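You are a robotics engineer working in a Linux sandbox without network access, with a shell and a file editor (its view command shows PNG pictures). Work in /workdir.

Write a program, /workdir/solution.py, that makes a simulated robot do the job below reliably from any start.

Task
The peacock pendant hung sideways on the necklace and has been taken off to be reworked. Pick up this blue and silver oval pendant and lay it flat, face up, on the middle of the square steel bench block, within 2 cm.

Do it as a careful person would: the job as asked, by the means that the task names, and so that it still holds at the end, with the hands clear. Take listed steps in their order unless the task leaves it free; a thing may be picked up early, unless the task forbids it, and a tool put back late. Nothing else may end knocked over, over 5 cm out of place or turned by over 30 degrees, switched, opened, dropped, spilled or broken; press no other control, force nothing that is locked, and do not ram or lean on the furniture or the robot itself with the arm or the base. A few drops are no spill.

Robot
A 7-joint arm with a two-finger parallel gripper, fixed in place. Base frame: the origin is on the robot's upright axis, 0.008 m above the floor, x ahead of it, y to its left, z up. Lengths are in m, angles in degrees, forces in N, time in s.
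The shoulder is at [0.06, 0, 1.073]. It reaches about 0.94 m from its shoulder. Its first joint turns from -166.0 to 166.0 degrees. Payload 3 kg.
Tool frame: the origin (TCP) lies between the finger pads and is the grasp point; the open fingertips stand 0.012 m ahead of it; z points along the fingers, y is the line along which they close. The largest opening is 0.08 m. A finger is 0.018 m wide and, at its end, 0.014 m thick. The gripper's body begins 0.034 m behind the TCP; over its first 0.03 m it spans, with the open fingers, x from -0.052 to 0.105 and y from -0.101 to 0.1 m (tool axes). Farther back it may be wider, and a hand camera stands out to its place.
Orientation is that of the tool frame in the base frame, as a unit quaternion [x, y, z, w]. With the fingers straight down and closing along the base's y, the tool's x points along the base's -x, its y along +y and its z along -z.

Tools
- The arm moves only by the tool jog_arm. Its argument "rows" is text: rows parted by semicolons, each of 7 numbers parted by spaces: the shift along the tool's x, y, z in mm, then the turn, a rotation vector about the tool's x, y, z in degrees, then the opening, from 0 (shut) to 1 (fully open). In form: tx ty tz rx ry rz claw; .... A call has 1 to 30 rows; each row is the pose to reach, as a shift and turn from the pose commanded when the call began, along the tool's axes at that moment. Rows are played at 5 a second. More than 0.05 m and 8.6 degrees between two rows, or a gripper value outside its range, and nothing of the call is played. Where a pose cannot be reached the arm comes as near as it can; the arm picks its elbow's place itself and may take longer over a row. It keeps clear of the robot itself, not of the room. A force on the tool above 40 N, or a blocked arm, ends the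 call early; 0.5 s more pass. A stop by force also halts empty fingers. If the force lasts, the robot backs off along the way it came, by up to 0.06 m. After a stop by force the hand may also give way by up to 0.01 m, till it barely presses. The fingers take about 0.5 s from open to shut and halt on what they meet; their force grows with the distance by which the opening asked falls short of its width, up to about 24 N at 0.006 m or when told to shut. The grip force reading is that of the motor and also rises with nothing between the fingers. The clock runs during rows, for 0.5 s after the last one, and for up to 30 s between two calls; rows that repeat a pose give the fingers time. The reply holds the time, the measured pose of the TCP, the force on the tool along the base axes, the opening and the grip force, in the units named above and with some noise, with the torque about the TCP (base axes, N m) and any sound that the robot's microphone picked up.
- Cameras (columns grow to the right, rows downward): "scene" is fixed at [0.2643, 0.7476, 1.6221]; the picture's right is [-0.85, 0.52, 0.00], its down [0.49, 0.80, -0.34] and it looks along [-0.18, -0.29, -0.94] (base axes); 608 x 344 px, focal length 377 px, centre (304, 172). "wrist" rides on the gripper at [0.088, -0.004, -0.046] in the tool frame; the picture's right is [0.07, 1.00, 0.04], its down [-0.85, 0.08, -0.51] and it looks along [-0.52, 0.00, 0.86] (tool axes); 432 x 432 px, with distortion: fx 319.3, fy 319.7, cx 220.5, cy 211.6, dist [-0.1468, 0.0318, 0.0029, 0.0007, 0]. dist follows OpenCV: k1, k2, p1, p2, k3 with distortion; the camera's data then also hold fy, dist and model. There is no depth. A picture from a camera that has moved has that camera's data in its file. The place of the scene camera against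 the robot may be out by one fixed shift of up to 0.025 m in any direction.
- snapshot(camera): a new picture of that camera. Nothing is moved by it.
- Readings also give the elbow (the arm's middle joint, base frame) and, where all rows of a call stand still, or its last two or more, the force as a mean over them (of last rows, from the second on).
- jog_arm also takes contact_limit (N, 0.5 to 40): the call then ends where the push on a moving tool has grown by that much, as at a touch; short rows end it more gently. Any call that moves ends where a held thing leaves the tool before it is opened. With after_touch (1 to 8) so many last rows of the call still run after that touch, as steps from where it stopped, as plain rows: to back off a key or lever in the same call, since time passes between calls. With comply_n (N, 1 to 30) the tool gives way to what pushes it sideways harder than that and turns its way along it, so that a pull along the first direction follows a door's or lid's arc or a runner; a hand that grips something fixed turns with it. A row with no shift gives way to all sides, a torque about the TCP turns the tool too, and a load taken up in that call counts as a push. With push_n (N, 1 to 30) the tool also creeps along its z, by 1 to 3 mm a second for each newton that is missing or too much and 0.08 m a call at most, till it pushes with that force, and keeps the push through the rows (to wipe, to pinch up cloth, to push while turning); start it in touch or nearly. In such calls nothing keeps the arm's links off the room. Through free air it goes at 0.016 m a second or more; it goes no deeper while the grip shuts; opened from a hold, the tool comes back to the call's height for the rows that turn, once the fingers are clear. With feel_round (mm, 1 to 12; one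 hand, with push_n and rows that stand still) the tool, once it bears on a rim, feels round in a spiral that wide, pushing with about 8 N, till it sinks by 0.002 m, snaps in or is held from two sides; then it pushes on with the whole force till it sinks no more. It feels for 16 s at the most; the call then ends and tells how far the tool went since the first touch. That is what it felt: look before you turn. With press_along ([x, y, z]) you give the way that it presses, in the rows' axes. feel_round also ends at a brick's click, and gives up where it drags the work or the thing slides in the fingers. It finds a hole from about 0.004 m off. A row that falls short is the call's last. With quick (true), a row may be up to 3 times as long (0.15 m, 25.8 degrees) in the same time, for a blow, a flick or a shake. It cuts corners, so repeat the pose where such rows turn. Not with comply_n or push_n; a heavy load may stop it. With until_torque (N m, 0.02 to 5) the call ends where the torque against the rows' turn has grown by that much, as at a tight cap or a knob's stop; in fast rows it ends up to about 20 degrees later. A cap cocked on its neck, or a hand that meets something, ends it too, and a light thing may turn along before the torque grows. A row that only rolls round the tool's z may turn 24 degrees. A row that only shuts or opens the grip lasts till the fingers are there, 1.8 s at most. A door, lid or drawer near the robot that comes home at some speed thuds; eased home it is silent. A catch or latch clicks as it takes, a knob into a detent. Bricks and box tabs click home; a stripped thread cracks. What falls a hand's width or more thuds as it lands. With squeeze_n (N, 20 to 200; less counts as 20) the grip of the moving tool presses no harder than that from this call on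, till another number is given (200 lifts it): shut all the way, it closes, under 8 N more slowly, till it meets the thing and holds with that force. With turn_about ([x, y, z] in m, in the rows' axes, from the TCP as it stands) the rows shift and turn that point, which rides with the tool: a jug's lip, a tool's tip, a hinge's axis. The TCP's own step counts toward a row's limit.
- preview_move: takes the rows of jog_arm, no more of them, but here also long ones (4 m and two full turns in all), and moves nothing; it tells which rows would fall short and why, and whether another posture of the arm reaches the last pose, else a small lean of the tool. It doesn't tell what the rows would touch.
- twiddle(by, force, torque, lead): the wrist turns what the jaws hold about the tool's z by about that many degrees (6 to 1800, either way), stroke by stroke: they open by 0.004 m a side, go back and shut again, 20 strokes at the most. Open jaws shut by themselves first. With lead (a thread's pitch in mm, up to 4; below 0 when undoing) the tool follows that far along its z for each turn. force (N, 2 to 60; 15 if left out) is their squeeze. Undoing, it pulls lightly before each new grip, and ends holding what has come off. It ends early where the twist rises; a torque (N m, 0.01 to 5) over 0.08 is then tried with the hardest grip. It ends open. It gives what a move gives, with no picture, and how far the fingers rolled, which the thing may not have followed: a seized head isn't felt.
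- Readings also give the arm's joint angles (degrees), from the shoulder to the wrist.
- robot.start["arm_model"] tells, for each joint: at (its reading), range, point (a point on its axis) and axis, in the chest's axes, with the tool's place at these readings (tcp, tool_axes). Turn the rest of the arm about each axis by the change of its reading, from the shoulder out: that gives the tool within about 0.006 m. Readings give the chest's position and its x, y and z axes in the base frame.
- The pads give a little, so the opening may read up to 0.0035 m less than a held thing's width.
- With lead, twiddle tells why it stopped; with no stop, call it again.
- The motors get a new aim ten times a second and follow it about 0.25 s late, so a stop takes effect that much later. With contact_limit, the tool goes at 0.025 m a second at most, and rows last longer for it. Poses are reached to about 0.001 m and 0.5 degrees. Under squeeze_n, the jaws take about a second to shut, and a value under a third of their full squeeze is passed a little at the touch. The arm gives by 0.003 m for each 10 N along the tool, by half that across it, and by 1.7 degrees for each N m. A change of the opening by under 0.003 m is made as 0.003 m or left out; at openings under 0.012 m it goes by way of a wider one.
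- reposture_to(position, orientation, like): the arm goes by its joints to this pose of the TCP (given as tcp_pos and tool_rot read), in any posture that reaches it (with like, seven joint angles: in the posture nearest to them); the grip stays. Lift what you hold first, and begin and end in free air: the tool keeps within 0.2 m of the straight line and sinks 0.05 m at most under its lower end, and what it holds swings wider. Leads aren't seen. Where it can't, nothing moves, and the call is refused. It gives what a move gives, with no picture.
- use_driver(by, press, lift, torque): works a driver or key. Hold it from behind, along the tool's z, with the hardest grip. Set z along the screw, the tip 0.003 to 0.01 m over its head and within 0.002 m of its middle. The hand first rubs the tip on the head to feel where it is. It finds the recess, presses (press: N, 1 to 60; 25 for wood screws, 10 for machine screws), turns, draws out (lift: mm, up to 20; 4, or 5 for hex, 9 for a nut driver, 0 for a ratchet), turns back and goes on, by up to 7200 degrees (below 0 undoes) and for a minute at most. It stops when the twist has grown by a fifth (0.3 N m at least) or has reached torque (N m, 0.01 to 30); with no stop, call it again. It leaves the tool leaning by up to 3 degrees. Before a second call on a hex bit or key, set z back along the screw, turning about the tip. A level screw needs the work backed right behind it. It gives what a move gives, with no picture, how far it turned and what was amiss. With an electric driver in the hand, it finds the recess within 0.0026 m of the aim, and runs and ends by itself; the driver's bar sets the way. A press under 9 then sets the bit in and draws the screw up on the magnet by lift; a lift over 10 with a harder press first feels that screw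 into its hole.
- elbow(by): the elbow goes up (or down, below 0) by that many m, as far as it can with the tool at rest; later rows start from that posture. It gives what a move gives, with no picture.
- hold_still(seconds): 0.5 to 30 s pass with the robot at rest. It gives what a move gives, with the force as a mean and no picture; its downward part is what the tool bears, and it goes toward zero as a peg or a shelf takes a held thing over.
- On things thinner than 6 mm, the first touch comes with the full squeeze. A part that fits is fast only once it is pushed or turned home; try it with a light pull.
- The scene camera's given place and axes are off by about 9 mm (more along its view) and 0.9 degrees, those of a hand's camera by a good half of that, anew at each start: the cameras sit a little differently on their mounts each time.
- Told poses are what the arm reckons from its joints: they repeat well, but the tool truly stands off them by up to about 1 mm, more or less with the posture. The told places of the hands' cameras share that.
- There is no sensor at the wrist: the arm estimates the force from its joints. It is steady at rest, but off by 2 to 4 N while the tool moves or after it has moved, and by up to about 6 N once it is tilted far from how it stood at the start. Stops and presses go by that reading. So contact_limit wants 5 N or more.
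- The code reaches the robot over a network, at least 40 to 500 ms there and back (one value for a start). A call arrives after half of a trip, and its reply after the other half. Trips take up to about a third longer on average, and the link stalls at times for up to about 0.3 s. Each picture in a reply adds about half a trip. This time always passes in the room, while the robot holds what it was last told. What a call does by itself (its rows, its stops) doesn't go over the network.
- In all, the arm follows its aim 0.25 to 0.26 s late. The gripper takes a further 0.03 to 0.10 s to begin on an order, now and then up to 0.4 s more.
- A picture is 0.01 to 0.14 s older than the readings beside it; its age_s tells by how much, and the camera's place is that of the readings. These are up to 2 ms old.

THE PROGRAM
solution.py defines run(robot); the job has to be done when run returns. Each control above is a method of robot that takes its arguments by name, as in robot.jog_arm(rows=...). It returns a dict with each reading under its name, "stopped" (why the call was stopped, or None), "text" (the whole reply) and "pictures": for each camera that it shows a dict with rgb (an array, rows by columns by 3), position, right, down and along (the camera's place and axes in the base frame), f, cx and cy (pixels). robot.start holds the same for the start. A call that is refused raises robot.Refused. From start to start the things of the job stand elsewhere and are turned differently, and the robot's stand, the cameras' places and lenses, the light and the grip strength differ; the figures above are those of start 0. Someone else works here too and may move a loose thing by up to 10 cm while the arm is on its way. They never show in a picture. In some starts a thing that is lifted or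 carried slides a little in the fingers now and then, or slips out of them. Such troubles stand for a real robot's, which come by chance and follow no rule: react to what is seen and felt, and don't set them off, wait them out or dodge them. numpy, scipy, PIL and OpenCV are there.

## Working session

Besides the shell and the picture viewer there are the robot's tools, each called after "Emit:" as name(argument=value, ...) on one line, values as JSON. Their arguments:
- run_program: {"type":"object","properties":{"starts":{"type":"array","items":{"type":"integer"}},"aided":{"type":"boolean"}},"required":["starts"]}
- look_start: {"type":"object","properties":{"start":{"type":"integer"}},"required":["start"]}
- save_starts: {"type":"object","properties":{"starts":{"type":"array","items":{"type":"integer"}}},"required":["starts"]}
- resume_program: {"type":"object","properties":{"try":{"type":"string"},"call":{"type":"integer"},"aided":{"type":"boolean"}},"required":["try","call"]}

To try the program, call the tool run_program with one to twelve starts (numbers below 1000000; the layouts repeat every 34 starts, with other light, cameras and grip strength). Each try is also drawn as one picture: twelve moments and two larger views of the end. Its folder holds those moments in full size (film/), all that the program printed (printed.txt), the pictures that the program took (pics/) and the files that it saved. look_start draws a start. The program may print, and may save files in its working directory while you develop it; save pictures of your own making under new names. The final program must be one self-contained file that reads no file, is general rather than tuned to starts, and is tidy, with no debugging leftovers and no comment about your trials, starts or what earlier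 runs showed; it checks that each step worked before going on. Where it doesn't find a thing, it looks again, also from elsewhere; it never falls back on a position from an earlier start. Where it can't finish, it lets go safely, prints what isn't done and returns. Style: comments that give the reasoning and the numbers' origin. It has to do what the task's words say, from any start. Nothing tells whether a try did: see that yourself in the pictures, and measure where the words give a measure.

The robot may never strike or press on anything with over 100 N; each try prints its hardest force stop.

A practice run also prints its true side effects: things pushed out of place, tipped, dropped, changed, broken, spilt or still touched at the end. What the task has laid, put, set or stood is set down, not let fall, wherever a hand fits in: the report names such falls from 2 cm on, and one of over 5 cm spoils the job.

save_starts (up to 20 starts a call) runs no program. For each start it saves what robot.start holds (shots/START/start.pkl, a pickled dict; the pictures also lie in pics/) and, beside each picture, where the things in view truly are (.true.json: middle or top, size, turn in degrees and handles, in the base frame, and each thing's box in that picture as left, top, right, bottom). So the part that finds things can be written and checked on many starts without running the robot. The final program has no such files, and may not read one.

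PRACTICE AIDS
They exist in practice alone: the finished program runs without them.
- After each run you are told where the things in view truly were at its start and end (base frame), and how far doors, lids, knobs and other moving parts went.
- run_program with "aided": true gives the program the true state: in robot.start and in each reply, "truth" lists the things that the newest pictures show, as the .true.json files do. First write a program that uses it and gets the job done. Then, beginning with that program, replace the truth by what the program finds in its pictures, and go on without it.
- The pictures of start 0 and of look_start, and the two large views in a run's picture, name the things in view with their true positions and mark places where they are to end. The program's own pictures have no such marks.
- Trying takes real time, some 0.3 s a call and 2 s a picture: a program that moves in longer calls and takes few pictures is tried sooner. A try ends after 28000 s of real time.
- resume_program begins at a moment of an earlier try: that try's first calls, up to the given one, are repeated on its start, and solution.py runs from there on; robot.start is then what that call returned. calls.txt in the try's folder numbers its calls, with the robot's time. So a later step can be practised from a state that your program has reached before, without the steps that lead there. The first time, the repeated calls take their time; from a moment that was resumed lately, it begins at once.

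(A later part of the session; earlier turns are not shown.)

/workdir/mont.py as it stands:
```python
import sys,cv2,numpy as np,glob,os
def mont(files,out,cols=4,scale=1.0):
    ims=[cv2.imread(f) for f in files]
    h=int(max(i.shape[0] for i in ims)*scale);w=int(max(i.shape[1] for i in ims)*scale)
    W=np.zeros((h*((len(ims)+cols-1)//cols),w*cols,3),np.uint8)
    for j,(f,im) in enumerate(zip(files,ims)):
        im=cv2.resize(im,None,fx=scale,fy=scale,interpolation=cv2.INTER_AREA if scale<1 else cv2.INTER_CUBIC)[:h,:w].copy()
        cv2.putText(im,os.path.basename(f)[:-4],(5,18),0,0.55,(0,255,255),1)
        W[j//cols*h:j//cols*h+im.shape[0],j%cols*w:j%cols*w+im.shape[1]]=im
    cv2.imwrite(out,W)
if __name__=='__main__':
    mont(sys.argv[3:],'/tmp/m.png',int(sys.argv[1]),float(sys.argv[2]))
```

Emit:
run_program(starts=[3,7,11,14,20,21,22,25], aided=true)

```text
start 3: the program ran to its end; ended at 58 s after 41 calls; force stops 0; side effects: none; picture: runs/005_start3/film.png
truly, at the start (base frame, m): peacock pendant middle [0.418, 0.46, 0.772], turned -73.0 degrees; bench block face top [0.375, 0.656, 0.785], turned -52.0 degrees; turquoise bead middle [0.384, 0.546, 0.77], turned 12.0 degrees
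truly, at the end (base frame, m): peacock pendant middle [0.375, 0.656, 0.791], turned -65.0 degrees; bench block face top [0.375, 0.656, 0.785], turned -52.0 degrees; steel bench block middle [0.375, 0.656, 0.776], turned -46.0 degrees; copper disc middle [0.29, 0.706, 0.767], turned -25.0 degrees; turquoise bead middle [0.384, 0.546, 0.77], turned 12.0 degrees; carnelian bead middle [0.48, 0.611, 0.77], turned -10.0 degrees; copper disc middle [0.337, 0.759, 0.767], turned -73.0 degrees; copper disc middle [0.293, 0.739, 0.767], turned -35.0 degrees; caliper slide middle [0.394, 0.819, 0.773], slid to 0.022 (shut 0.0, open 0.1); ear wire middle [0.539, 0.702, 0.771], turned -61.0 degrees; stone bead link middle [0.554, 0.641, 0.774], turned -59.0 degrees; digital caliper middle [0.424, 0.812, 0.771], turned 12.0 degrees; flat-nose pliers handle middle [0.516, 0.536, 0.771], turned to -0.0 degrees (shut 17.0, open 0.0); stone bead link middle [0.569, 0.647, 0.774], turned -84.0 degrees; tiger eye bead middle [0.569, 0.716, 0.776], turned -22.0 degrees; howlite bead middle [0.562, 0.734, 0.774], turned 25.0 degrees
truly, parts that move: caliper slide slides from 0 (shut) to 100 (open) mm: 22 at the start, 22 to 22 on the way, 22 at the end; flat-nose pliers handle turns from 17 (shut) to 0 (open) degrees: -0 at the start, -0 to -0 on the way, -0 at the end; bead box lid turns from 0 (shut) to 105 (open) degrees: 105 at the start, 105 to 105 on the way, 105 at the end; chain-nose pliers handle turns from 17 (shut) to 0 (open) degrees: -0 at the start, -0 to -0 on the way, -0 at the end; large jump ring end turns from 0 (shut) to 35 (open) degrees: 0 at the start, 0 to 0 on the way, 0 at the end; large jump ring end turns from 0 (shut) to 35 (open) degrees: 0 at the start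, 0 to 0 on the way, 0 at the end; large jump ring end turns from 0 (shut) to 35 (open) degrees: 0 at the start, 0 to 0 on the way, 0 at the end

start 7: the program ran to its end; ended at 30 s after 24 calls; force stops 0; side effects: none; picture: runs/005_start7/film.png
truly, at the start (base frame, m): peacock pendant middle [0.321, 0.624, 0.775], turned 43.0 degrees; bench block face top [0.485, 0.621, 0.788], turned -34.0 degrees
truly, at the end (base frame, m): peacock pendant middle [0.321, 0.624, 0.775], turned 43.0 degrees; bench block face top [0.485, 0.621, 0.788], turned -34.0 degrees; copper disc middle [0.399, 0.661, 0.77], turned -70.0 degrees; copper disc middle [0.426, 0.672, 0.77], turned -54.0 degrees; steel bench block middle [0.485, 0.621, 0.779], turned -28.0 degrees; copper disc middle [0.542, 0.659, 0.77], turned -95.0 degrees; caliper slide middle [0.518, 0.736, 0.776], slid to 0.022 (shut 0.0, open 0.1); chasing hammer middle [0.351, 0.807, 0.782], turned 27.0 degrees; digital caliper middle [0.541, 0.715, 0.774], turned -18.0 degrees; flat-nose pliers middle [0.648, 0.466, 0.774], turned -31.0 degrees; flat-nose pliers handle middle [0.659, 0.5, 0.774], turned to -0.0 degrees (shut 17.0, open 0.0)
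truly, parts that move: caliper slide slides from 0 (shut) to 100 (open) mm: 22 at the start, 22 to 22 on the way, 22 at the end; flat-nose pliers handle turns from 17 (shut) to 0 (open) degrees: -0 at the start, -0 to -0 on the way, -0 at the end; bead box lid turns from 0 (shut) to 105 (open) degrees: 105 at the start, 105 to 105 on the way, 105 at the end; chain-nose pliers handle turns from 17 (shut) to 0 (open) degrees: -0 at the start, -0 to -0 on the way, -0 at the end; large jump ring end turns from 0 (shut) to 35 (open) degrees: -0 at the start, -0 to -0 on the way, -0 at the end
blocked

start 11: the program ran to its end; ended at 30 s after 24 calls; force stops 0; side effects: none; picture: runs/005_start11/film.png
truly, at the start (base frame, m): peacock pendant middle [0.221, 0.687, 0.762], turned -147.0 degrees; bench block face top [0.466, 0.651, 0.775], turned -62.0 degrees; flat-nose pliers middle [0.559, 0.473, 0.761], turned -5.0 degrees; flat-nose pliers handle middle [0.554, 0.511, 0.761], turned to -0.0 degrees (shut 17.0, open 0.0); steel bench block middle [0.466, 0.651, 0.766], turned -56.0 degrees; copper disc middle [0.367, 0.649, 0.757], turned -56.0 degrees; carnelian bead middle [0.623, 0.588, 0.76], turned -17.0 degrees; chain-nose pliers middle [0.756, 0.331, 0.76], turned -92.0 degrees; chain-nose pliers handle middle [0.79, 0.337, 0.76], turned to -0.0 degrees (shut 17.0, open 0.0)
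truly, at the end (base frame, m): peacock pendant middle [0.221, 0.687, 0.762], turned -147.0 degrees; bench block face top [0.466, 0.651, 0.775], turned -62.0 degrees; copper disc middle [0.439, 0.74, 0.757], turned -87.0 degrees; steel bench block middle [0.466, 0.651, 0.766], turned -56.0 degrees; chasing hammer middle [0.401, 0.802, 0.769], turned 54.0 degrees; copper disc middle [0.508, 0.699, 0.757], turned -65.0 degrees; flat-nose pliers handle middle [0.554, 0.511, 0.761], turned to -0.0 degrees (shut 17.0, open 0.0); flat-nose pliers middle [0.559, 0.473, 0.761], turned -5.0 degrees; caliper slide middle [0.58, 0.752, 0.763], slid to 0.022 (shut 0.0, open 0.1)
truly, parts that move: flat-nose pliers handle turns from 17 (shut) to 0 (open) degrees: -0 at the start, -0 to -0 on the way, -0 at the end; chain-nose pliers handle turns from 17 (shut) to 0 (open) degrees: -0 at the start, -0 to -0 on the way, -0 at the end; caliper slide slides from 0 (shut) to 100 (open) mm: 22 at the start, 22 to 22 on the way, 22 at the end; bead box catch turns from 0 (shut) to 30 (open) degrees: -0 at the start, -0 to -0 on the way, -0 at the end; bead box lid turns from 0 (shut) to 105 (open) degrees: 93 at the start, 93 to 93 on the way, 93 at the end
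blocked

start 14: the program ran to its end; ended at 44 s after 37 calls; force stops 0; side effects: none; picture: runs/005_start14/film.png
truly, at the start (base frame, m): peacock pendant middle [0.467, 0.279, 0.764], turned 169.0 degrees; bench block face top [0.432, 0.612, 0.777], turned -56.0 degrees; stone bead link middle [0.738, 0.223, 0.762], turned 126.0 degrees; chain-nose pliers middle [0.654, 0.293, 0.762], turned -107.0 degrees; chain-nose pliers handle middle [0.689, 0.29, 0.763], turned to -0.0 degrees (shut 17.0, open 0.0); round pendant blank middle [0.808, 0.127, 0.759], turned -51.0 degrees; stone bead link middle [0.801, 0.204, 0.762], turned -51.0 degrees; wire-wrapped silk bead middle [0.787, 0.259, 0.763], turned -89.0 degrees
truly, at the end (base frame, m): peacock pendant middle [0.432, 0.612, 0.783], turned 169.0 degrees; bench block face top [0.432, 0.612, 0.777], turned -56.0 degrees; steel bench block middle [0.432, 0.612, 0.768], turned -50.0 degrees; copper disc middle [0.409, 0.67, 0.759], turned -7.0 degrees; copper disc middle [0.47, 0.673, 0.759], turned -104.0 degrees; copper disc middle [0.373, 0.689, 0.759], turned -80.0 degrees; carnelian bead middle [0.537, 0.602, 0.762], turned -32.0 degrees; turquoise bead middle [0.531, 0.559, 0.762], turned 38.0 degrees; digital caliper middle [0.5, 0.761, 0.763], turned -96.0 degrees; caliper slide middle [0.515, 0.787, 0.765], slid to 0.022 (shut 0.0, open 0.1); stone bead link middle [0.641, 0.642, 0.766], turned -79.0 degrees; flat-nose pliers handle middle [0.608, 0.482, 0.763], turned to -0.0 degrees (shut 17.0, open 0.0); flat-nose pliers middle [0.599, 0.444, 0.763], turned -26.0 degrees; chasing hammer middle [0.336, 0.789, 0.771], turned 35.0 degrees; stone bead link middle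 [0.657, 0.643, 0.766], turned -104.0 degrees; ear wire middle [0.649, 0.682, 0.763], turned -95.0 degrees
truly, parts that move: chain-nose pliers handle turns from 17 (shut) to 0 (open) degrees: -0 at the start, -0 to -0 on the way, -0 at the end; flat-nose pliers handle turns from 17 (shut) to 0 (open) degrees: -0 at the start, -0 to -0 on the way, -0 at the end; caliper slide slides from 0 (shut) to 100 (open) mm: 22 at the start, 22 to 22 on the way, 22 at the end

start 20: the program ran to its end; ended at 48 s after 37 calls; force stops 0; side effects: none; picture: runs/005_start20/film.png
truly, at the start (base frame, m): peacock pendant middle [0.137, 0.526, 0.762], turned -57.0 degrees; bench block face top [0.254, 0.708, 0.776], turned -34.0 degrees; turquoise bead middle [0.313, 0.595, 0.761], turned 54.0 degrees; flat-nose pliers middle [0.432, 0.575, 0.761], turned 50.0 degrees; flat-nose pliers handle middle [0.401, 0.592, 0.761], turned to -0.0 degrees (shut 17.0, open 0.0); chain-nose pliers middle [0.517, 0.486, 0.761], turned -46.0 degrees; steel bench block middle [0.254, 0.708, 0.766], turned -28.0 degrees; chain-nose pliers handle middle [0.536, 0.514, 0.761], turned to -0.0 degrees (shut 17.0, open 0.0); copper disc middle [0.136, 0.751, 0.757], turned -71.0 degrees; stone bead link middle [0.612, 0.413, 0.761], turned 91.0 degrees; copper disc middle [0.195, 0.77, 0.757], turned -37.0 degrees
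truly, at the end (base frame, m): peacock pendant middle [0.254, 0.709, 0.781], turned -57.0 degrees; bench block face top [0.254, 0.708, 0.776], turned -34.0 degrees; steel bench block middle [0.254, 0.708, 0.766], turned -28.0 degrees; carnelian bead middle [0.316, 0.68, 0.761], turned -94.0 degrees; copper disc middle [0.195, 0.77, 0.757], turned -37.0 degrees; caliper slide middle [0.246, 0.822, 0.763], slid to 0.022 (shut 0.0, open 0.1); digital caliper middle [0.272, 0.806, 0.761], turned -8.0 degrees; copper disc middle [0.171, 0.778, 0.757], turned -24.0 degrees; turquoise bead middle [0.313, 0.595, 0.761], turned 54.0 degrees; copper disc middle [0.136, 0.751, 0.757], turned -71.0 degrees; flat-nose pliers handle middle [0.401, 0.592, 0.761], turned to -0.0 degrees (shut 17.0, open 0.0); howlite bead middle [0.439, 0.827, 0.765], turned -38.0 degrees; flat-nose pliers middle [0.432, 0.575, 0.761], turned 50.0 degrees; howlite bead middle [0.463, 0.808, 0.765], turned 56.0 degrees; howlite bead middle [0.45, 0.84, 0.765], turned 103.0 degrees; tiger eye bead middle [0.478, 0.796, 0.767], turned 9.0 degrees
truly, parts that move: flat-nose pliers handle turns from 17 (shut) to 0 (open) degrees: -0 at the start, -0 to -0 on the way, -0 at the end; chain-nose pliers handle turns from 17 (shut) to 0 (open) degrees: -0 at the start, -0 to -0 on the way, -0 at the end; caliper slide slides from 0 (shut) to 100 (open) mm: 22 at the start, 22 to 22 on the way, 22 at the end

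start 21: the program ran to its end; ended at 45 s after 42 calls; force stops 1, the hardest at 40 N; side effects: none; picture: runs/005_start21/film.png
truly, at the start (base frame, m): peacock pendant middle [0.309, 0.616, 0.766], turned 67.0 degrees; bench block face top [0.386, 0.679, 0.78], turned -60.0 degrees
truly, at the end (base frame, m): peacock pendant middle [0.304, 0.602, 0.766], turned 58.0 degrees; bench block face top [0.386, 0.679, 0.78], turned -60.0 degrees; steel bench block middle [0.386, 0.679, 0.77], turned -54.0 degrees; copper disc middle [0.276, 0.725, 0.761], turned -51.0 degrees; copper disc middle [0.345, 0.736, 0.761], turned -47.0 degrees; caliper slide middle [0.362, 0.786, 0.767], slid to 0.022 (shut 0.0, open 0.1); digital caliper middle [0.393, 0.781, 0.765], turned 16.0 degrees; flat-nose pliers handle middle [0.573, 0.563, 0.765], turned to -0.0 degrees (shut 17.0, open 0.0); chasing hammer middle [0.245, 0.844, 0.773], turned 41.0 degrees; flat-nose pliers middle [0.596, 0.536, 0.765], turned 28.0 degrees; chain-nose pliers middle [0.62, 0.392, 0.765], turned -41.0 degrees; chain-nose pliers handle middle [0.638, 0.426, 0.766], turned to -0.0 degrees (shut 17.0, open 0.0); bead organiser box middle [0.676, 0.725, 0.774], turned -35.0 degrees
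truly, parts that move: caliper slide slides from 0 (shut) to 100 (open) mm: 22 at the start, 22 to 22 on the way, 22 at the end; flat-nose pliers handle turns from 17 (shut) to 0 (open) degrees: -0 at the start, -0 to -0 on the way, -0 at the end; bead box lid turns from 0 (shut) to 105 (open) degrees: 105 at the start, 105 to 105 on the way, 105 at the end; white task lamp switch turns from 0 (shut) to 60 (open) degrees: 60 at the start, 60 to 60 on the way, 60 at the end; chain-nose pliers handle turns from 17 (shut) to 0 (open) degrees: -0 at the start, -0 to -0 on the way, -0 at the end
lost at lift
lost at lift

start 22: the program ran to its end; ended at 47 s after 37 calls; force stops 0; side effects: none; picture: runs/005_start22/film.png
truly, at the start (base frame, m): peacock pendant middle [0.082, 0.564, 0.767], turned -40.0 degrees; bench block face top [0.362, 0.716, 0.78], turned -39.0 degrees; copper disc middle [0.258, 0.734, 0.762], turned -54.0 degrees; copper disc middle [0.261, 0.781, 0.762], turned -84.0 degrees; turquoise bead middle [0.394, 0.623, 0.765], turned 3.0 degrees; steel bench block middle [0.362, 0.716, 0.771], turned -33.0 degrees; flat-nose pliers middle [0.479, 0.549, 0.765], turned 11.0 degrees; flat-nose pliers handle middle [0.465, 0.581, 0.766], turned to -0.0 degrees (shut 17.0, open 0.0); copper disc middle [0.409, 0.763, 0.762], turned -5.0 degrees; caliper slide middle [0.38, 0.813, 0.768], slid to 0.022 (shut 0.0, open 0.1)
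truly, at the end (base frame, m): peacock pendant middle [0.361, 0.716, 0.786], turned -40.0 degrees; bench block face top [0.362, 0.716, 0.78], turned -39.0 degrees; steel bench block middle [0.362, 0.716, 0.771], turned -33.0 degrees; copper disc middle [0.409, 0.763, 0.762], turned -5.0 degrees; digital caliper middle [0.39, 0.785, 0.766], turned -47.0 degrees; caliper slide middle [0.38, 0.813, 0.768], slid to 0.022 (shut 0.0, open 0.1); turquoise bead middle [0.394, 0.623, 0.765], turned 3.0 degrees; copper disc middle [0.258, 0.734, 0.762], turned -54.0 degrees; copper disc middle [0.261, 0.781, 0.762], turned -84.0 degrees; carnelian bead middle [0.51, 0.693, 0.765], turned -89.0 degrees; flat-nose pliers handle middle [0.465, 0.581, 0.766], turned to -0.0 degrees (shut 17.0, open 0.0); chasing hammer middle [0.214, 0.855, 0.774], turned 29.0 degrees; flat-nose pliers middle [0.479, 0.549, 0.765], turned 11.0 degrees; howlite bead middle [0.582, 0.842, 0.769], turned -54.0 degrees; stone bead link middle [0.617, 0.726, 0.769], turned -44.0 degrees; howlite bead middle [0.6, 0.817, 0.769], turned 40.0 degrees
truly, parts that move: flat-nose pliers handle turns from 17 (shut) to 0 (open) degrees: -0 at the start, -0 to -0 on the way, -0 at the end; caliper slide slides from 0 (shut) to 100 (open) mm: 22 at the start, 22 to 22 on the way, 22 at the end

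start 25: the program ran to its end; ended at 55 s after 41 calls; force stops 0; side effects: none; picture: runs/005_start25/film.png
truly, at the start (base frame, m): peacock pendant middle [0.461, 0.384, 0.772], turned -21.0 degrees; bench block face top [0.373, 0.617, 0.785], turned -34.0 degrees; steel bench block middle [0.373, 0.617, 0.775], turned -28.0 degrees; flat-nose pliers handle middle [0.506, 0.486, 0.77], turned to -0.0 degrees (shut 17.0, open 0.0); turquoise bead middle [0.447, 0.576, 0.77], turned 34.0 degrees; flat-nose pliers middle [0.539, 0.477, 0.77], turned 62.0 degrees; copper disc middle [0.268, 0.675, 0.767], turned -102.0 degrees; chain-nose pliers middle [0.617, 0.302, 0.77], turned -10.0 degrees; copper disc middle [0.392, 0.707, 0.767], turned -66.0 degrees; chain-nose pliers handle middle [0.615, 0.338, 0.77], turned to -0.0 degrees (shut 17.0, open 0.0); carnelian bead middle [0.499, 0.67, 0.77], turned -68.0 degrees
truly, at the end (base frame, m): peacock pendant middle [0.373, 0.618, 0.791], turned -17.0 degrees; bench block face top [0.373, 0.617, 0.785], turned -34.0 degrees; steel bench block middle [0.373, 0.617, 0.775], turned -28.0 degrees; turquoise bead middle [0.447, 0.576, 0.77], turned 34.0 degrees; copper disc middle [0.392, 0.707, 0.767], turned -66.0 degrees; copper disc middle [0.268, 0.675, 0.767], turned -102.0 degrees; carnelian bead middle [0.499, 0.67, 0.77], turned -68.0 degrees; copper disc middle [0.294, 0.738, 0.767], turned -55.0 degrees; flat-nose pliers handle middle [0.506, 0.486, 0.77], turned to -0.0 degrees (shut 17.0, open 0.0); digital caliper middle [0.441, 0.781, 0.77], turned -34.0 degrees; caliper slide middle [0.425, 0.807, 0.772], slid to 0.022 (shut 0.0, open 0.1); jasper bead middle [0.578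, 0.69, 0.775], turned -18.0 degrees; howlite bead middle [0.587, 0.663, 0.774], turned 29.0 degrees; chasing hammer middle [0.223, 0.764, 0.778], turned 45.0 degrees; howlite bead middle [0.597, 0.643, 0.774], turned 76.0 degrees; flat-nose pliers middle [0.539, 0.477, 0.77], turned 62.0 degrees
truly, parts that move: flat-nose pliers handle turns from 17 (shut) to 0 (open) degrees: -0 at the start, -0 to -0 on the way, -0 at the end; chain-nose pliers handle turns from 17 (shut) to 0 (open) degrees: -0 at the start, -0 to -0 on the way, -0 at the end; caliper slide slides from 0 (shut) to 100 (open) mm: 22 at the start, 22 to 22 on the way, 22 at the end; bead box lid turns from 0 (shut) to 105 (open) degrees: 105 at the start, 105 to 105 on the way, 105 at the end
```

```bash
cd /workdir; for s in 7 11; do echo $s; cut -c1-175 runs/005_start$s/log.txt | tail -7|head -5; done; echo 21; cut -c1-175 runs/005_start21/log.txt | sed -n '19,27p;33,41p'; grep -h "snap p" runs/005_start3/log.txt | cut -c1-50| tail -7;  python mont.py 6 0.65 $(ls runs/005_start21/pics/*wrist.png | sed -n '11,14p;16,20p') $(ls runs/005_start7/pics/*wrist.png | tail -2) $(ls runs/005_start11/pics/*wrist.png | tail -2|head -1)
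```

```text
7
  snap p50 [0.321, 0.624, 0.775] 43.0 0 [0.769, 0.781] [0.485, 0.621, 0.788]
go [0.321 0.624 0.8  ] 133 {} err [-15.4  -0.7  16.3] [ 5.2 -2.2 -0. ] z 0.8163 F [-0.5, 0.2, -1.1] w 0.032 0.1 None
  snap p25 [0.321, 0.624, 0.775] 43.0 0 [0.769, 0.781] [0.485, 0.621, 0.788]
go [0.321 0.624 0.772] 133 {'contact_limit': 6} err [-13.8   1.9  16.9] [ 5.  -2.3 -0. ] z 0.7889 F [-0.8, 0.6, 0.0] w 0.032 0.1 None
go [0.321 0.624 0.822] 133 {} err [-16.6  -2.4  16.5] [ 5.  -2.4 -0. ] z 0.8385 F [-1.4, 1.1, -1.3] w 0.032 0.0 None
11
  snap p50 [0.221, 0.687, 0.762] -147.0 0 [0.756, 0.768] [0.466, 0.651, 0.775]
go [0.221 0.687 0.787] 123 {} err [-25.6  -6.3  28.7] [ 7.3 -7.1  0.1] z 0.8157 F [2.2, 0.5, -0.8] w 0.0318 0.1 None
  snap p25 [0.221, 0.687, 0.762] -147.0 0 [0.756, 0.768] [0.466, 0.651, 0.775]
go [0.221 0.687 0.759] 123 {'contact_limit': 6} err [-24.4  -0.7  29.6] [ 7.3 -7.1  0.1] z 0.7886 F [1.6, -0.2, -0.6] w 0.0318 0.1 None
go [0.221 0.687 0.809] 123 {} err [-26.8  -9.7  28.6] [ 7.3 -7.1  0.1] z 0.8376 F [1.6, 1.3, -2.1] w 0.0318 0.0 None
21
go [0.309 0.616 0.791] 157 {} err [-9.4 -0.6  9.9] [ 3.7 -0.1 -0.2] z 0.8009 F [1.8, -0.3, 2.0] w 0.0324 0.0 None
  snap p25 [0.309, 0.616, 0.766] 67.0 0 [0.761, 0.772] [0.386, 0.679, 0.78]
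go [0.309 0.616 0.763] 157 {'contact_limit': 6} err [-8.9  0.3  0. ] [ 3.7 -0.1 -0.2] z 0.7747 F [1.0, 0.4, 2.6] w 0.0324 0.1 stopped in row 11: the force on the tool changed 
go [0.309  0.616  0.7762] 157 {} err [-8.9  0.1 -0.1] [ 3.7 -0.2 -0. ] z 0.7761 F [0.9, -0.3, 1.7] w 0.0324 0.0 None
  snap touch [0.309, 0.616, 0.766] 67.0 0 [0.761, 0.772] [0.386, 0.679, 0.78]
go [0.309  0.616  0.7762] 157 {} err [-9.3  1.8  7.7] [ 4.2  0.3 -0.3] z 0.7839 F [-0.4, -3.0, 16.1] w 0.0102 32.1 None
  snap grip [0.31, 0.619, 0.771] 64.0 41 [0.757, 0.784] [0.386, 0.679, 0.78]
go [0.309  0.616  0.8142] 157 {} err [-9.4  1.4  0. ] [ 4.2 -0.  -0.1] z 0.7887 F [0.8, -2.8, 6.1] w 0.006 31.8 stopped in row 3: the force on the tool passed its limit at 40 
  snap lift [0.311, 0.616, 0.772] 41.0 77 [0.758, 0.786] [0.386, 0.679, 0.78]
  snap p25 [0.305, 0.605, 0.766] 56.0 0 [0.761, 0.772] [0.386, 0.679, 0.78]
go [0.305 0.605 0.763] 146 {'contact_limit': 6} err [-9.2  2.5  0. ] [ 3.8 -1.  -0.1] z 0.7749 F [3.1, -0.5, 4.1] w 0.0324 0.0 stopped in row 7: the force on the tool changed 
go [0.305  0.605  0.7764] 146 {} err [-9.3  2.4  0. ] [ 3.9 -1.  -0.1] z 0.7764 F [2.6, -0.1, 2.7] w 0.0324 0.1 None
  snap touch [0.305, 0.605, 0.766] 56.0 0 [0.761, 0.772] [0.386, 0.679, 0.78]
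go [0.305  0.605  0.7764] 146 {} err [-9.7  5.1  9.2] [ 4.7 -0.6 -0.2] z 0.7856 F [1.5, -1.1, 19.7] w 0.0079 32.3 None
  snap grip [0.307, 0.609, 0.771] 51.0 48 [0.757, 0.785] [0.386, 0.679, 0.78]
go [0.305  0.605  0.8144] 146 {} err [-10.6   0.8   0. ] [ 4.1 -0.7 -0.2] z 0.7998 F [2.1, -1.4, 1.9] w 0.0 24.5 stopped in row 3: the held thing left the tool; the commanded 
  snap lift [0.304, 0.602, 0.766] 58.0 0 [0.761, 0.772] [0.386, 0.679, 0.78]
go [0.305  0.605  0.9198] 146 {} err [-14.6  -6.9  -0.9] [ 4.2 -0.8 -0.1] z 0.9189 F [2.8, 0.2, 1.4] w 0.08 0.1 None
  snap p100a [0.418, 0.46, 0.772] -73.0 0 [0.766, 
  snap p100r [0.418, 0.46, 0.772] -73.0 0 [0.766, 
  snap p100 [0.418, 0.46, 0.772] -73.0 0 [0.766, 0
  snap p50 [0.469, 0.444, 0.772] -65.0 0 [0.766, 0
  snap p100 [0.469, 0.444, 0.772] -65.0 0 [0.766, 
  snap p50 [0.469, 0.444, 0.772] -65.0 0 [0.766, 0
  snap p25 [0.469, 0.444, 0.772] -65.0 0 [0.766, 0
```

View /tmp/m.png

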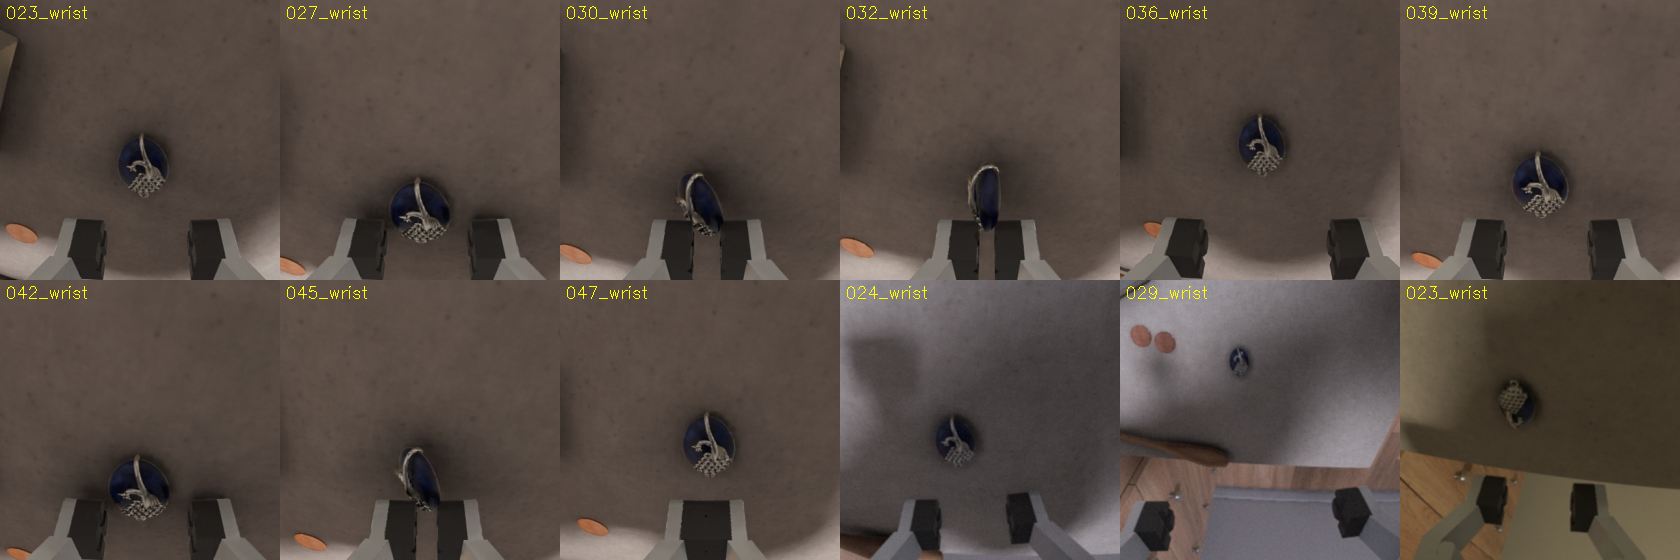

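```bash
cd /workdir; for s in 7 21; do grep ^go runs/005_start$s/log.txt | cut -c1-130 | sed -n 4,6p; done; python - <<'E'
import pickle
L=pickle.load(open('runs/005_start7/log.pkl','rb'))
for tag,r in L:
    if tag=='p120t': print(r['pose']['text'])
E
```

```text
go [0.2656 0.6472 0.995 ] 67 {} err [-0.4  0.   0.1] [ 0.2  0.1 -0.1] z 0.9951 F [-1.4, 1.2, -0.6] w 0.0799 0.1 None
go [0.348  0.6886 0.895 ] 67 {} err [-18.6  -9.3  22.6] [ 0.1 -5.7 -0.1] z 0.9176 F [-0.3, 1.6, -0.3] w 0.0799 0.0 None
go [0.321 0.624 0.875] 67 {} err [-18.5  -7.6  16.2] [-0.1 -5.7 -0.1] z 0.8912 F [-0.3, 0.6, 0.7] w 0.0799 0.1 None
go [0.2534 0.6385 0.986 ] 68 {} err [ 0.6 -0.7 -1. ] [-0.   0.3  0.2] z 0.985 F [1.2, -0.9, 1.5] w 0.08 0.0 None
go [0.3352 0.6809 0.886 ] 68 {} err [-11.5  -6.4  14.2] [-0.2 -3.7  0.2] z 0.9002 F [1.2, 0.5, 2.5] w 0.08 0.1 None
go [0.309 0.616 0.866] 68 {} err [-11.7  -5.7   9.6] [ 0.1 -3.7  0.3] z 0.8756 F [1.4, -1.8, 0.9] w 0.08 0.0 None
time: 11.5
tcp_pos: [0.3294, 0.6793, 0.9176]
tool_rot: [-0.547, 0.82, -0.093, -0.139]
ft_force: [-0.3, 1.6, -0.3]
wrist_torque: [-0.26, -0.11, 0.01]
gripper_width: 0.0799
gripper_force: 0.0
joint angles: [65.6, 68.9, 9.0, 28.7, -7.7, 101.9, 2.6]
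elbow: [0.182, 0.3007, 1.1099]
out of reach, approached as far as the arm can: row 4 (row 4: the arm is stretched; short by 0.031 m and 6.0 degrees)
joints allow a turn about the tool's z of: [120.0, -210.0]
chest position: [-0.0, -0.0001, 1.0729]
chest axes: [[1.0, 0.0, 0.0], [0.0, 1.0, 0.0], [0.0, 0.0, 1.0]]
```

```bash
cd /workdir; cat > dev/data.py <<'E'
import pickle,glob,re,numpy as np
def logs(pat='runs/00[45]_start*'):
    out={}
    for d in sorted(glob.glob('/workdir/'+pat),key=lambda d:int(re.findall(r'start(\d+)',d)[0])):
        try: out[int(re.findall(r'start(\d+)',d)[0])]=pickle.load(open(d+'/log.pkl','rb'))
        except FileNotFoundError: pass
    return out
def first(L,tag):
    for t,r in L:
        if t==tag: return r
def table_z(L):
    T=first(L,'b220')['T']; p=T['peacock pendant']
    return (p['foot_top_z'][0]+p['centre'][2]-0.0057+T['bench block face']['top'][2]-0.019)/3
E
cat > dev/v0.py <<'E'
import numpy as np, cv2
from scipy.spatial.transform import Rotation as Rot
class View:
    def __init__(s,pic,mount=np.zeros(6)):
        s.pic=pic; s.rgb=pic['rgb']
        A=np.array([pic['right'],pic['down'],pic['along']],float).T
        s.origin=np.array(pic['position'])+A@mount[:3]
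        s.axes=A@Rot.from_rotvec(mount[3:]).as_matrix()
        s.K=np.array([[pic['f'],0,pic['cx']],[0,pic.get('fy',pic['f']),pic['cy']],[0,0,1]],float)
        s.dist=np.array(pic.get('dist',np.zeros(5)),float)
    def project(s,X):
        c=(X-s.origin)@s.axes; z=np.maximum(c[...,2],1e-6)
        x,y=np.clip(c[...,0]/z,-1.5,1.5),np.clip(c[...,1]/z,-1.5,1.5); r2=x*x+y*y
        k1,k2,p1,p2,k3=s.dist; g=1+r2*(k1+r2*(k2+r2*k3))
        return np.stack([s.K[0,2]+s.K[0,0]*(x*g+2*p1*x*y+p2*(r2+2*x*x)), s.K[1,2]+s.K[1,1]*(y*g+2*p2*x*y+p1*(r2+2*y*y))],-1)
    def rays(s,uv):
        n=cv2.undistortPointsIter(np.asarray(uv,float).reshape(-1,1,2),s.K,s.dist,None,None,(3,20,1e-9))[:,0]
        return np.c_[n,np.ones(len(n))]@s.axes.T
    def onplane(s,uv,z):
        d=s.rays(uv); return s.origin+d*((z-s.origin[2])/d[:,2:])
    def ortho(s,c,half,res,z,img=None):
        a=np.arange(-round(half/res),round(half/res)+1)*res
        X=np.stack([*np.meshgrid(c[0]+a,c[1]+a),np.full((len(a),)*2,z)],-1)
        uv=s.project(X).astype(np.float32); h,w=s.rgb.shape[:2]
        ok=(uv[...,0]>1)&(uv[...,0]<w-2)&(uv[...,1]>1)&(uv[...,1]<(h-2 if w!=h else 325))
        return cv2.remap(s.rgb if img is None else img,uv[...,0],uv[...,1],cv2.INTER_LINEAR,borderMode=cv2.BORDER_REPLICATE),ok
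E
cat > dev/t1.py <<'E'
import sys; sys.path.insert(0,'dev')
from data import *; from v0 import *
D=logs(); rows=[]
for s in (7,11,14,20,22,25):
    L=D[s]; z=table_z(L); P=first(L,'p220')['T']['peacock pendant']['centre']; row=[]
    for tag in ('p220','p220s','p100a','p100r'):
        v=View(first(L,tag)['pictures']['wrist'])
        g=np.log(v.rgb.astype(np.float32).mean(2)+5)
        o,ok=v.ortho(P,0.1,0.001,z,cv2.GaussianBlur(g,(0,0),0.8))
        hp=cv2.GaussianBlur(o,(0,0),1)-cv2.GaussianBlur(o,(0,0),5)
        row.append(np.clip(128+hp*3000,0,255)*ok)
    rows.append(np.hstack(row))
cv2.imwrite('/tmp/c.png',np.hstack([np.vstack(rows[:3]),np.vstack(rows[3:])]).astype(np.uint8))
E
python dev/t1.py
```

```text
(no output)
```

View /tmp/c.png

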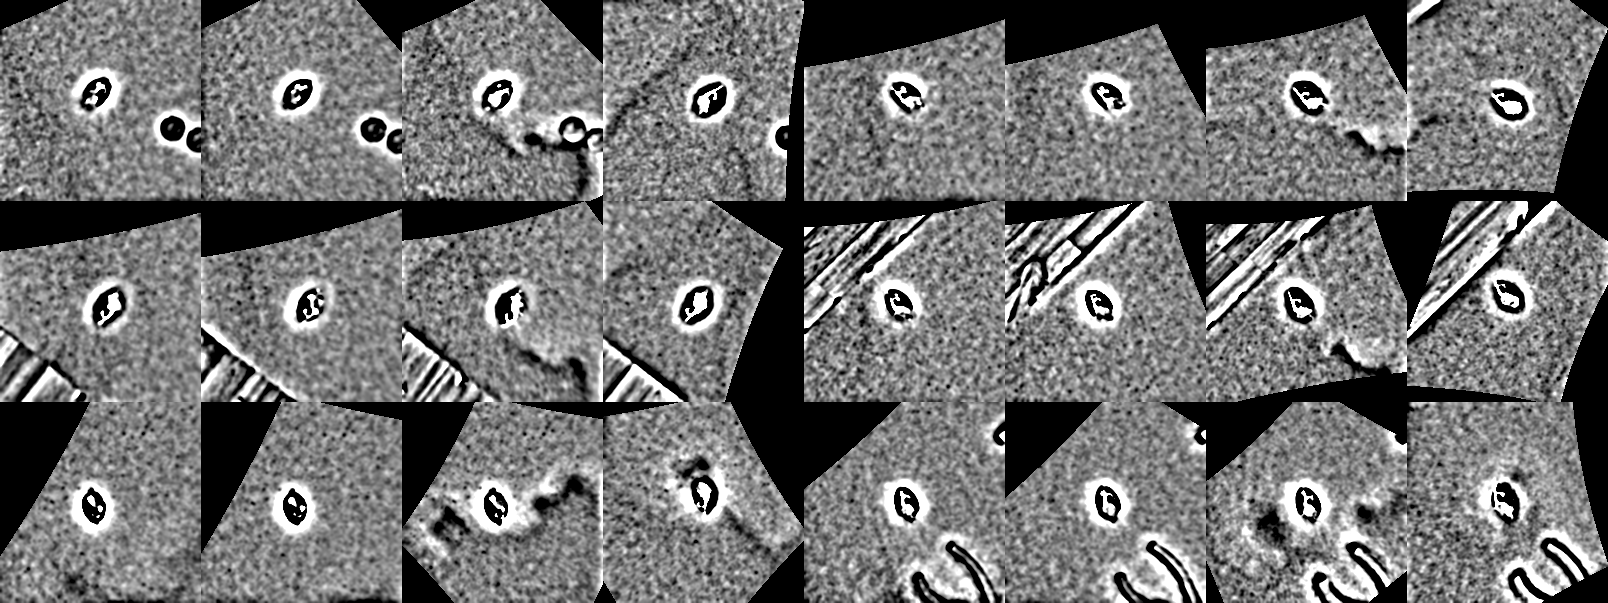

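```bash
cd /workdir; cat > dev/t2.py <<'E'
import sys,time; sys.path.insert(0,'dev')
from data import *; from v0 import *
from scipy.optimize import least_squares
def grain(v,c,half,z):
    g=cv2.GaussianBlur(np.log(v.rgb.astype(np.float32).mean(2)+5),(0,0),0.7)
    o,ok=v.ortho(c,half,0.001,z,g)
    hp=cv2.GaussianBlur(o,(0,0),0.8)-cv2.GaussianBlur(o,(0,0),3)
    s=np.median(np.abs(hp[ok]))*1.5
    busy=cv2.blur((np.abs(hp)>4*s).astype(np.float32),(5,5))>0.4
    ok&=cv2.dilate(busy.astype(np.uint8),np.ones((7,7)))==0
    return np.clip(hp/s,-3,3)*ok,ok
def matches(a,b,c,z,half=0.13,R=25,n=20):
    (ga,oa),(gb,ob)=grain(a,c,half,z),grain(b,c,half,z); N=len(ga); out=[]
    gbp=np.pad(gb,R)
    for i in range(n,N-n,n):
        for j in range(n,N-n,n):
            if oa[i-n:i+n+1,j-n:j+n+1].mean()<0.7 or ob[i-n:i+n+1,j-n:j+n+1].mean()<0.7: continue
            m=cv2.matchTemplate(gbp[i-n:i+n+1+2*R,j-n:j+n+1+2*R],ga[i-n:i+n+1,j-n:j+n+1],cv2.TM_CCORR_NORMED)
            _,best,_,(x,y)=cv2.minMaxLoc(m)
            if not(0<x<2*R and 0<y<2*R) or best<0.3: continue
            sub=lambda l,c,r:0.5*(l-r)/(l-2*c+r)
            d=np.array([x-R+sub(*m[y,x-1:x+2]),y-R+sub(*m[y-1:y+2,x])])*0.001
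            X=np.array([c[0]+(j-N//2)*0.001,c[1]+(i-N//2)*0.001,z])
            out.append([*a.project(X),*b.project(X+[*d,0]),best])
    return np.array(out).reshape(-1,5)
def calib(pics,pairs,c,z,verbose=False):
    x=np.r_[np.zeros(6),z]
    for R in (25,5):
        V=[View(p,x[:6]) for p in pics]
        M=[matches(V[i],V[j],c,x[6],R=R) for i,j in pairs]
        def res(x):
            V=[View(p,x[:6]) for p in pics]
            r=[((V[i].onplane(m[:,:2],x[6])-V[j].onplane(m[:,2:4],x[6]))[:,:2]/0.001).ravel() for (i,j),m in zip(pairs,M) if len(m)]
            return np.concatenate(r+[x[:3]/0.004,x[3:6]/0.007])
        x=least_squares(res,x,loss='soft_l1',x_scale=0.001).x
        x=least_squares(res,x,loss='cauchy',x_scale=0.001).x
        r=res(x)[:-6].reshape(-1,2); e=np.linalg.norm(r,axis=1)
        if verbose: print('   ',[len(m) for m in M],[round(np.median(m[:,4]),2) if len(m) else 0 for m in M],'inl %.2f med %.2f'%((e<1).mean(),np.median(e)))
    return x
if __name__=='__main__':
  D=logs(); out={}
  for s,L in D.items():
    z=table_z(L); P=first(L,'p220')['T']['peacock pendant']['centre']
    tags=('p220','p220s','p100a','p100r') if first(L,'p220s') else ('p220','p220','p100','p100r')
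    pics=[first(L,t)['pictures']['wrist'] for t in tags]
    t=time.time(); x=calib(pics,[(0,2),(2,3),(0,3)],P,0.76,True)
    A=np.array([pics[2]['right'],pics[2]['down'],pics[2]['along']]).T
    print(s,'dz %.1f'%((x[6]-z)*1000),np.round(x[:3]*1000,1),np.round(np.degrees(x[3:6]),2),'%.1fs'%(time.time()-t)); out[s]=x
  pickle.dump(out,open('dev/cal.pkl','wb'))
E
python dev/t2.py
```

```text
    [85, 77, 99] [np.float64(0.7), np.float64(0.75), np.float64(0.69)] inl 1.00 med 0.22
    [82, 75, 93] [np.float64(0.73), np.float64(0.75), np.float64(0.7)] inl 1.00 med 0.19
1 dz -1.2 [-1.6 -1.6 -1.6] [-0.18  0.26  0.29] 0.3s
    [47, 43, 56] [np.float64(0.66), np.float64(0.63), np.float64(0.66)] inl 1.00 med 0.14
    [53, 49, 61] [np.float64(0.71), np.float64(0.66), np.float64(0.7)] inl 1.00 med 0.12
2 dz -8.3 [-4.3 -5.3 -1.5] [-0.56  0.18  0.15] 0.2s
    [53, 43, 51] [np.float64(0.72), np.float64(0.66), np.float64(0.72)] inl 0.99 med 0.12
    [54, 46, 52] [np.float64(0.73), np.float64(0.71), np.float64(0.76)] inl 1.00 med 0.09
3 dz -5.7 [ 3.  -1.9 -1.6] [-0.31  0.21  0.11] 0.2s
    [74, 76, 98] [np.float64(0.62), np.float64(0.65), np.float64(0.6)] inl 1.00 med 0.20
    [76, 78, 99] [np.float64(0.63), np.float64(0.67), np.float64(0.62)] inl 1.00 med 0.17
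5 dz 1.2 [0.8 0.8 0.9] [0.13 0.12 0.11] 0.2s
    [79, 73, 73] [np.float64(0.51), np.float64(0.44), np.float64(0.51)] inl 0.98 med 0.26
    [83, 71, 77] [np.float64(0.47), np.float64(0.46), np.float64(0.51)] inl 0.97 med 0.23
7 dz 0.2 [-1.6  4.3 -0.9] [-1.07  0.03  0.97] 0.3s
    [49, 57, 62] [np.float64(0.46), np.float64(0.44), np.float64(0.49)] inl 0.98 med 0.24
    [54, 62, 65] [np.float64(0.45), np.float64(0.45), np.float64(0.5)] inl 0.99 med 0.23
9 dz -1.6 [-0.1 -2.3 -1.9] [-0.13 -0.18 -0.09] 0.2s
    [77, 44, 39] [np.float64(0.65), np.float64(0.65), np.float64(0.66)] inl 0.94 med 0.19
    [73, 47, 43] [np.float64(0.71), np.float64(0.69), np.float64(0.66)] inl 0.99 med 0.14
11 dz -1.0 [ 5.2 -1.5 -1.9] [0.63 0.25 0.02] 0.2s
    [73, 51, 51] [np.float64(0.67), np.float64(0.65), np.float64(0.65)] inl 1.00 med 0.13
    [80, 56, 59] [np.float64(0.7), np.float64(0.67), np.float64(0.69)] inl 1.00 med 0.11
14 dz -5.8 [-6.2  1.6  1.3] [-0.34 -0.07 -0.03] 0.2s
    [78, 49, 47] [np.float64(0.61), np.float64(0.62), np.float64(0.64)] inl 1.00 med 0.15
    [83, 53, 47] [np.float64(0.63), np.float64(0.66), np.float64(0.68)] inl 1.00 med 0.13
20 dz -3.3 [3.3 1.3 1.6] [-0.13 -0.06 -0.11] 0.2s
    [59, 51, 54] [np.float64(0.75), np.float64(0.74), np.float64(0.7)] inl 0.98 med 0.12
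    [55, 48, 53] [np.float64(0.77), np.float64(0.77), np.float64(0.73)] inl 0.99 med 0.11
21 dz 2.2 [-3.1  2.6  1.8] [-0.21 -0.21 -0.04] 0.2s
    [50, 39, 45] [np.float64(0.55), np.float64(0.53), np.float64(0.56)] inl 0.99 med 0.22
    [55, 42, 49] [np.float64(0.58), np.float64(0.52), np.float64(0.59)] inl 1.00 med 0.20
22 dz -4.9 [-7.5 -2.3 -1.6] [-0.09  0.29  0.13] 0.2s
    [73, 49, 59] [np.float64(0.56), np.float64(0.52), np.float64(0.49)] inl 0.99 med 0.19
    [67, 49, 58] [np.float64(0.58), np.float64(0.49), np.float64(0.53)] inl 0.99 med 0.17
25 dz 0.1 [-1.9  0.2 -0.2] [0.35 0.25 0.19] 0.2s
```

```bash
cd /workdir; cat > dev/t3.py <<'E'
from t2 import *
D=logs(); out=pickle.load(open('dev/cal.pkl','rb'))
for s,L in D.items():
    if not first(L,'p220s'): continue
    z=table_z(L); P=first(L,'p220')['T']['peacock pendant']['centre']
    pics=[first(L,t)['pictures']['wrist'] for t in ('p220','p120t','p100a','p100r')]
    x=calib(pics,[(0,2),(2,3),(0,3),(1,2),(1,3)],P,0.76)
    zt=[r['pose']['tcp_pos'][2]-0.0015-0.012-z for t,r in L if t=='touch']
    print(s,'dz %.1f'%((x[6]-z)*1000),np.round(x[:3]*1000,1),np.round(np.degrees(x[3:6]),2),np.round(np.array(zt)*1000,1))
E
python dev/t3.py
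```

```text
3 dz 0.1 [ 2.4  1.5 -6.2] [-0.32  0.29 -0.01] [0.]
7 dz 0.4 [-1.7  4.4 -1.3] [-1.09  0.08  0.89] []
11 dz 1.2 [ 5.5  0.6 -4.6] [0.76 0.1  0.03] []
14 dz 1.0 [-5.3  5.8 -4.1] [-0.35 -0.35  0.34] [0.5]
20 dz -0.6 [ 3.8  3.  -0.4] [-0.13 -0.15  0.01] [-0.9]
21 dz 0.2 [-3.5  1.2  3.7] [-0.29 -0.06 -0.27] [1.8 2.1]
22 dz 0.3 [-6.6  0.5 -5.9] [-0.07  0.1   0.39] [0.7]
25 dz -0.7 [-1.9 -0.3  0.4] [0.34 0.25 0.19] [-0.6]
```

```bash
cd /workdir; cat > dev/t4.py <<'E'
from t2 import *
D=logs(); cal=pickle.load(open('dev/cal.pkl','rb')); cols=[]
for s,L in D.items():
    x=cal[s]; col=[]
    for tag in ('p220','p100r','p100','p50'):
        r=first(L,tag); v=View(r['pictures']['wrist'],x[:6]); P=r['T']['peacock pendant']['centre']
        o,ok=v.ortho(P,0.026,0.0004,x[6]+0.004)
        l=np.log(cv2.GaussianBlur(o.astype(np.float32),(0,0),1)+4); bg=np.median(l.reshape(-1,3),0); d=l-bg
        col.append(np.clip(np.exp(d)*140,0,255))
        if tag in('p100','p220'): col.append(np.repeat(np.clip(100+250*(d[...,2]-0.5*(d[...,0]+d[...,1])),0,255)[...,None],3,2))
    cols.append(np.vstack(col))
cv2.imwrite('/tmp/c.png',np.hstack(cols).astype(np.uint8)[...,::-1])
E
python dev/t4.py
```

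```text
(no output)
```

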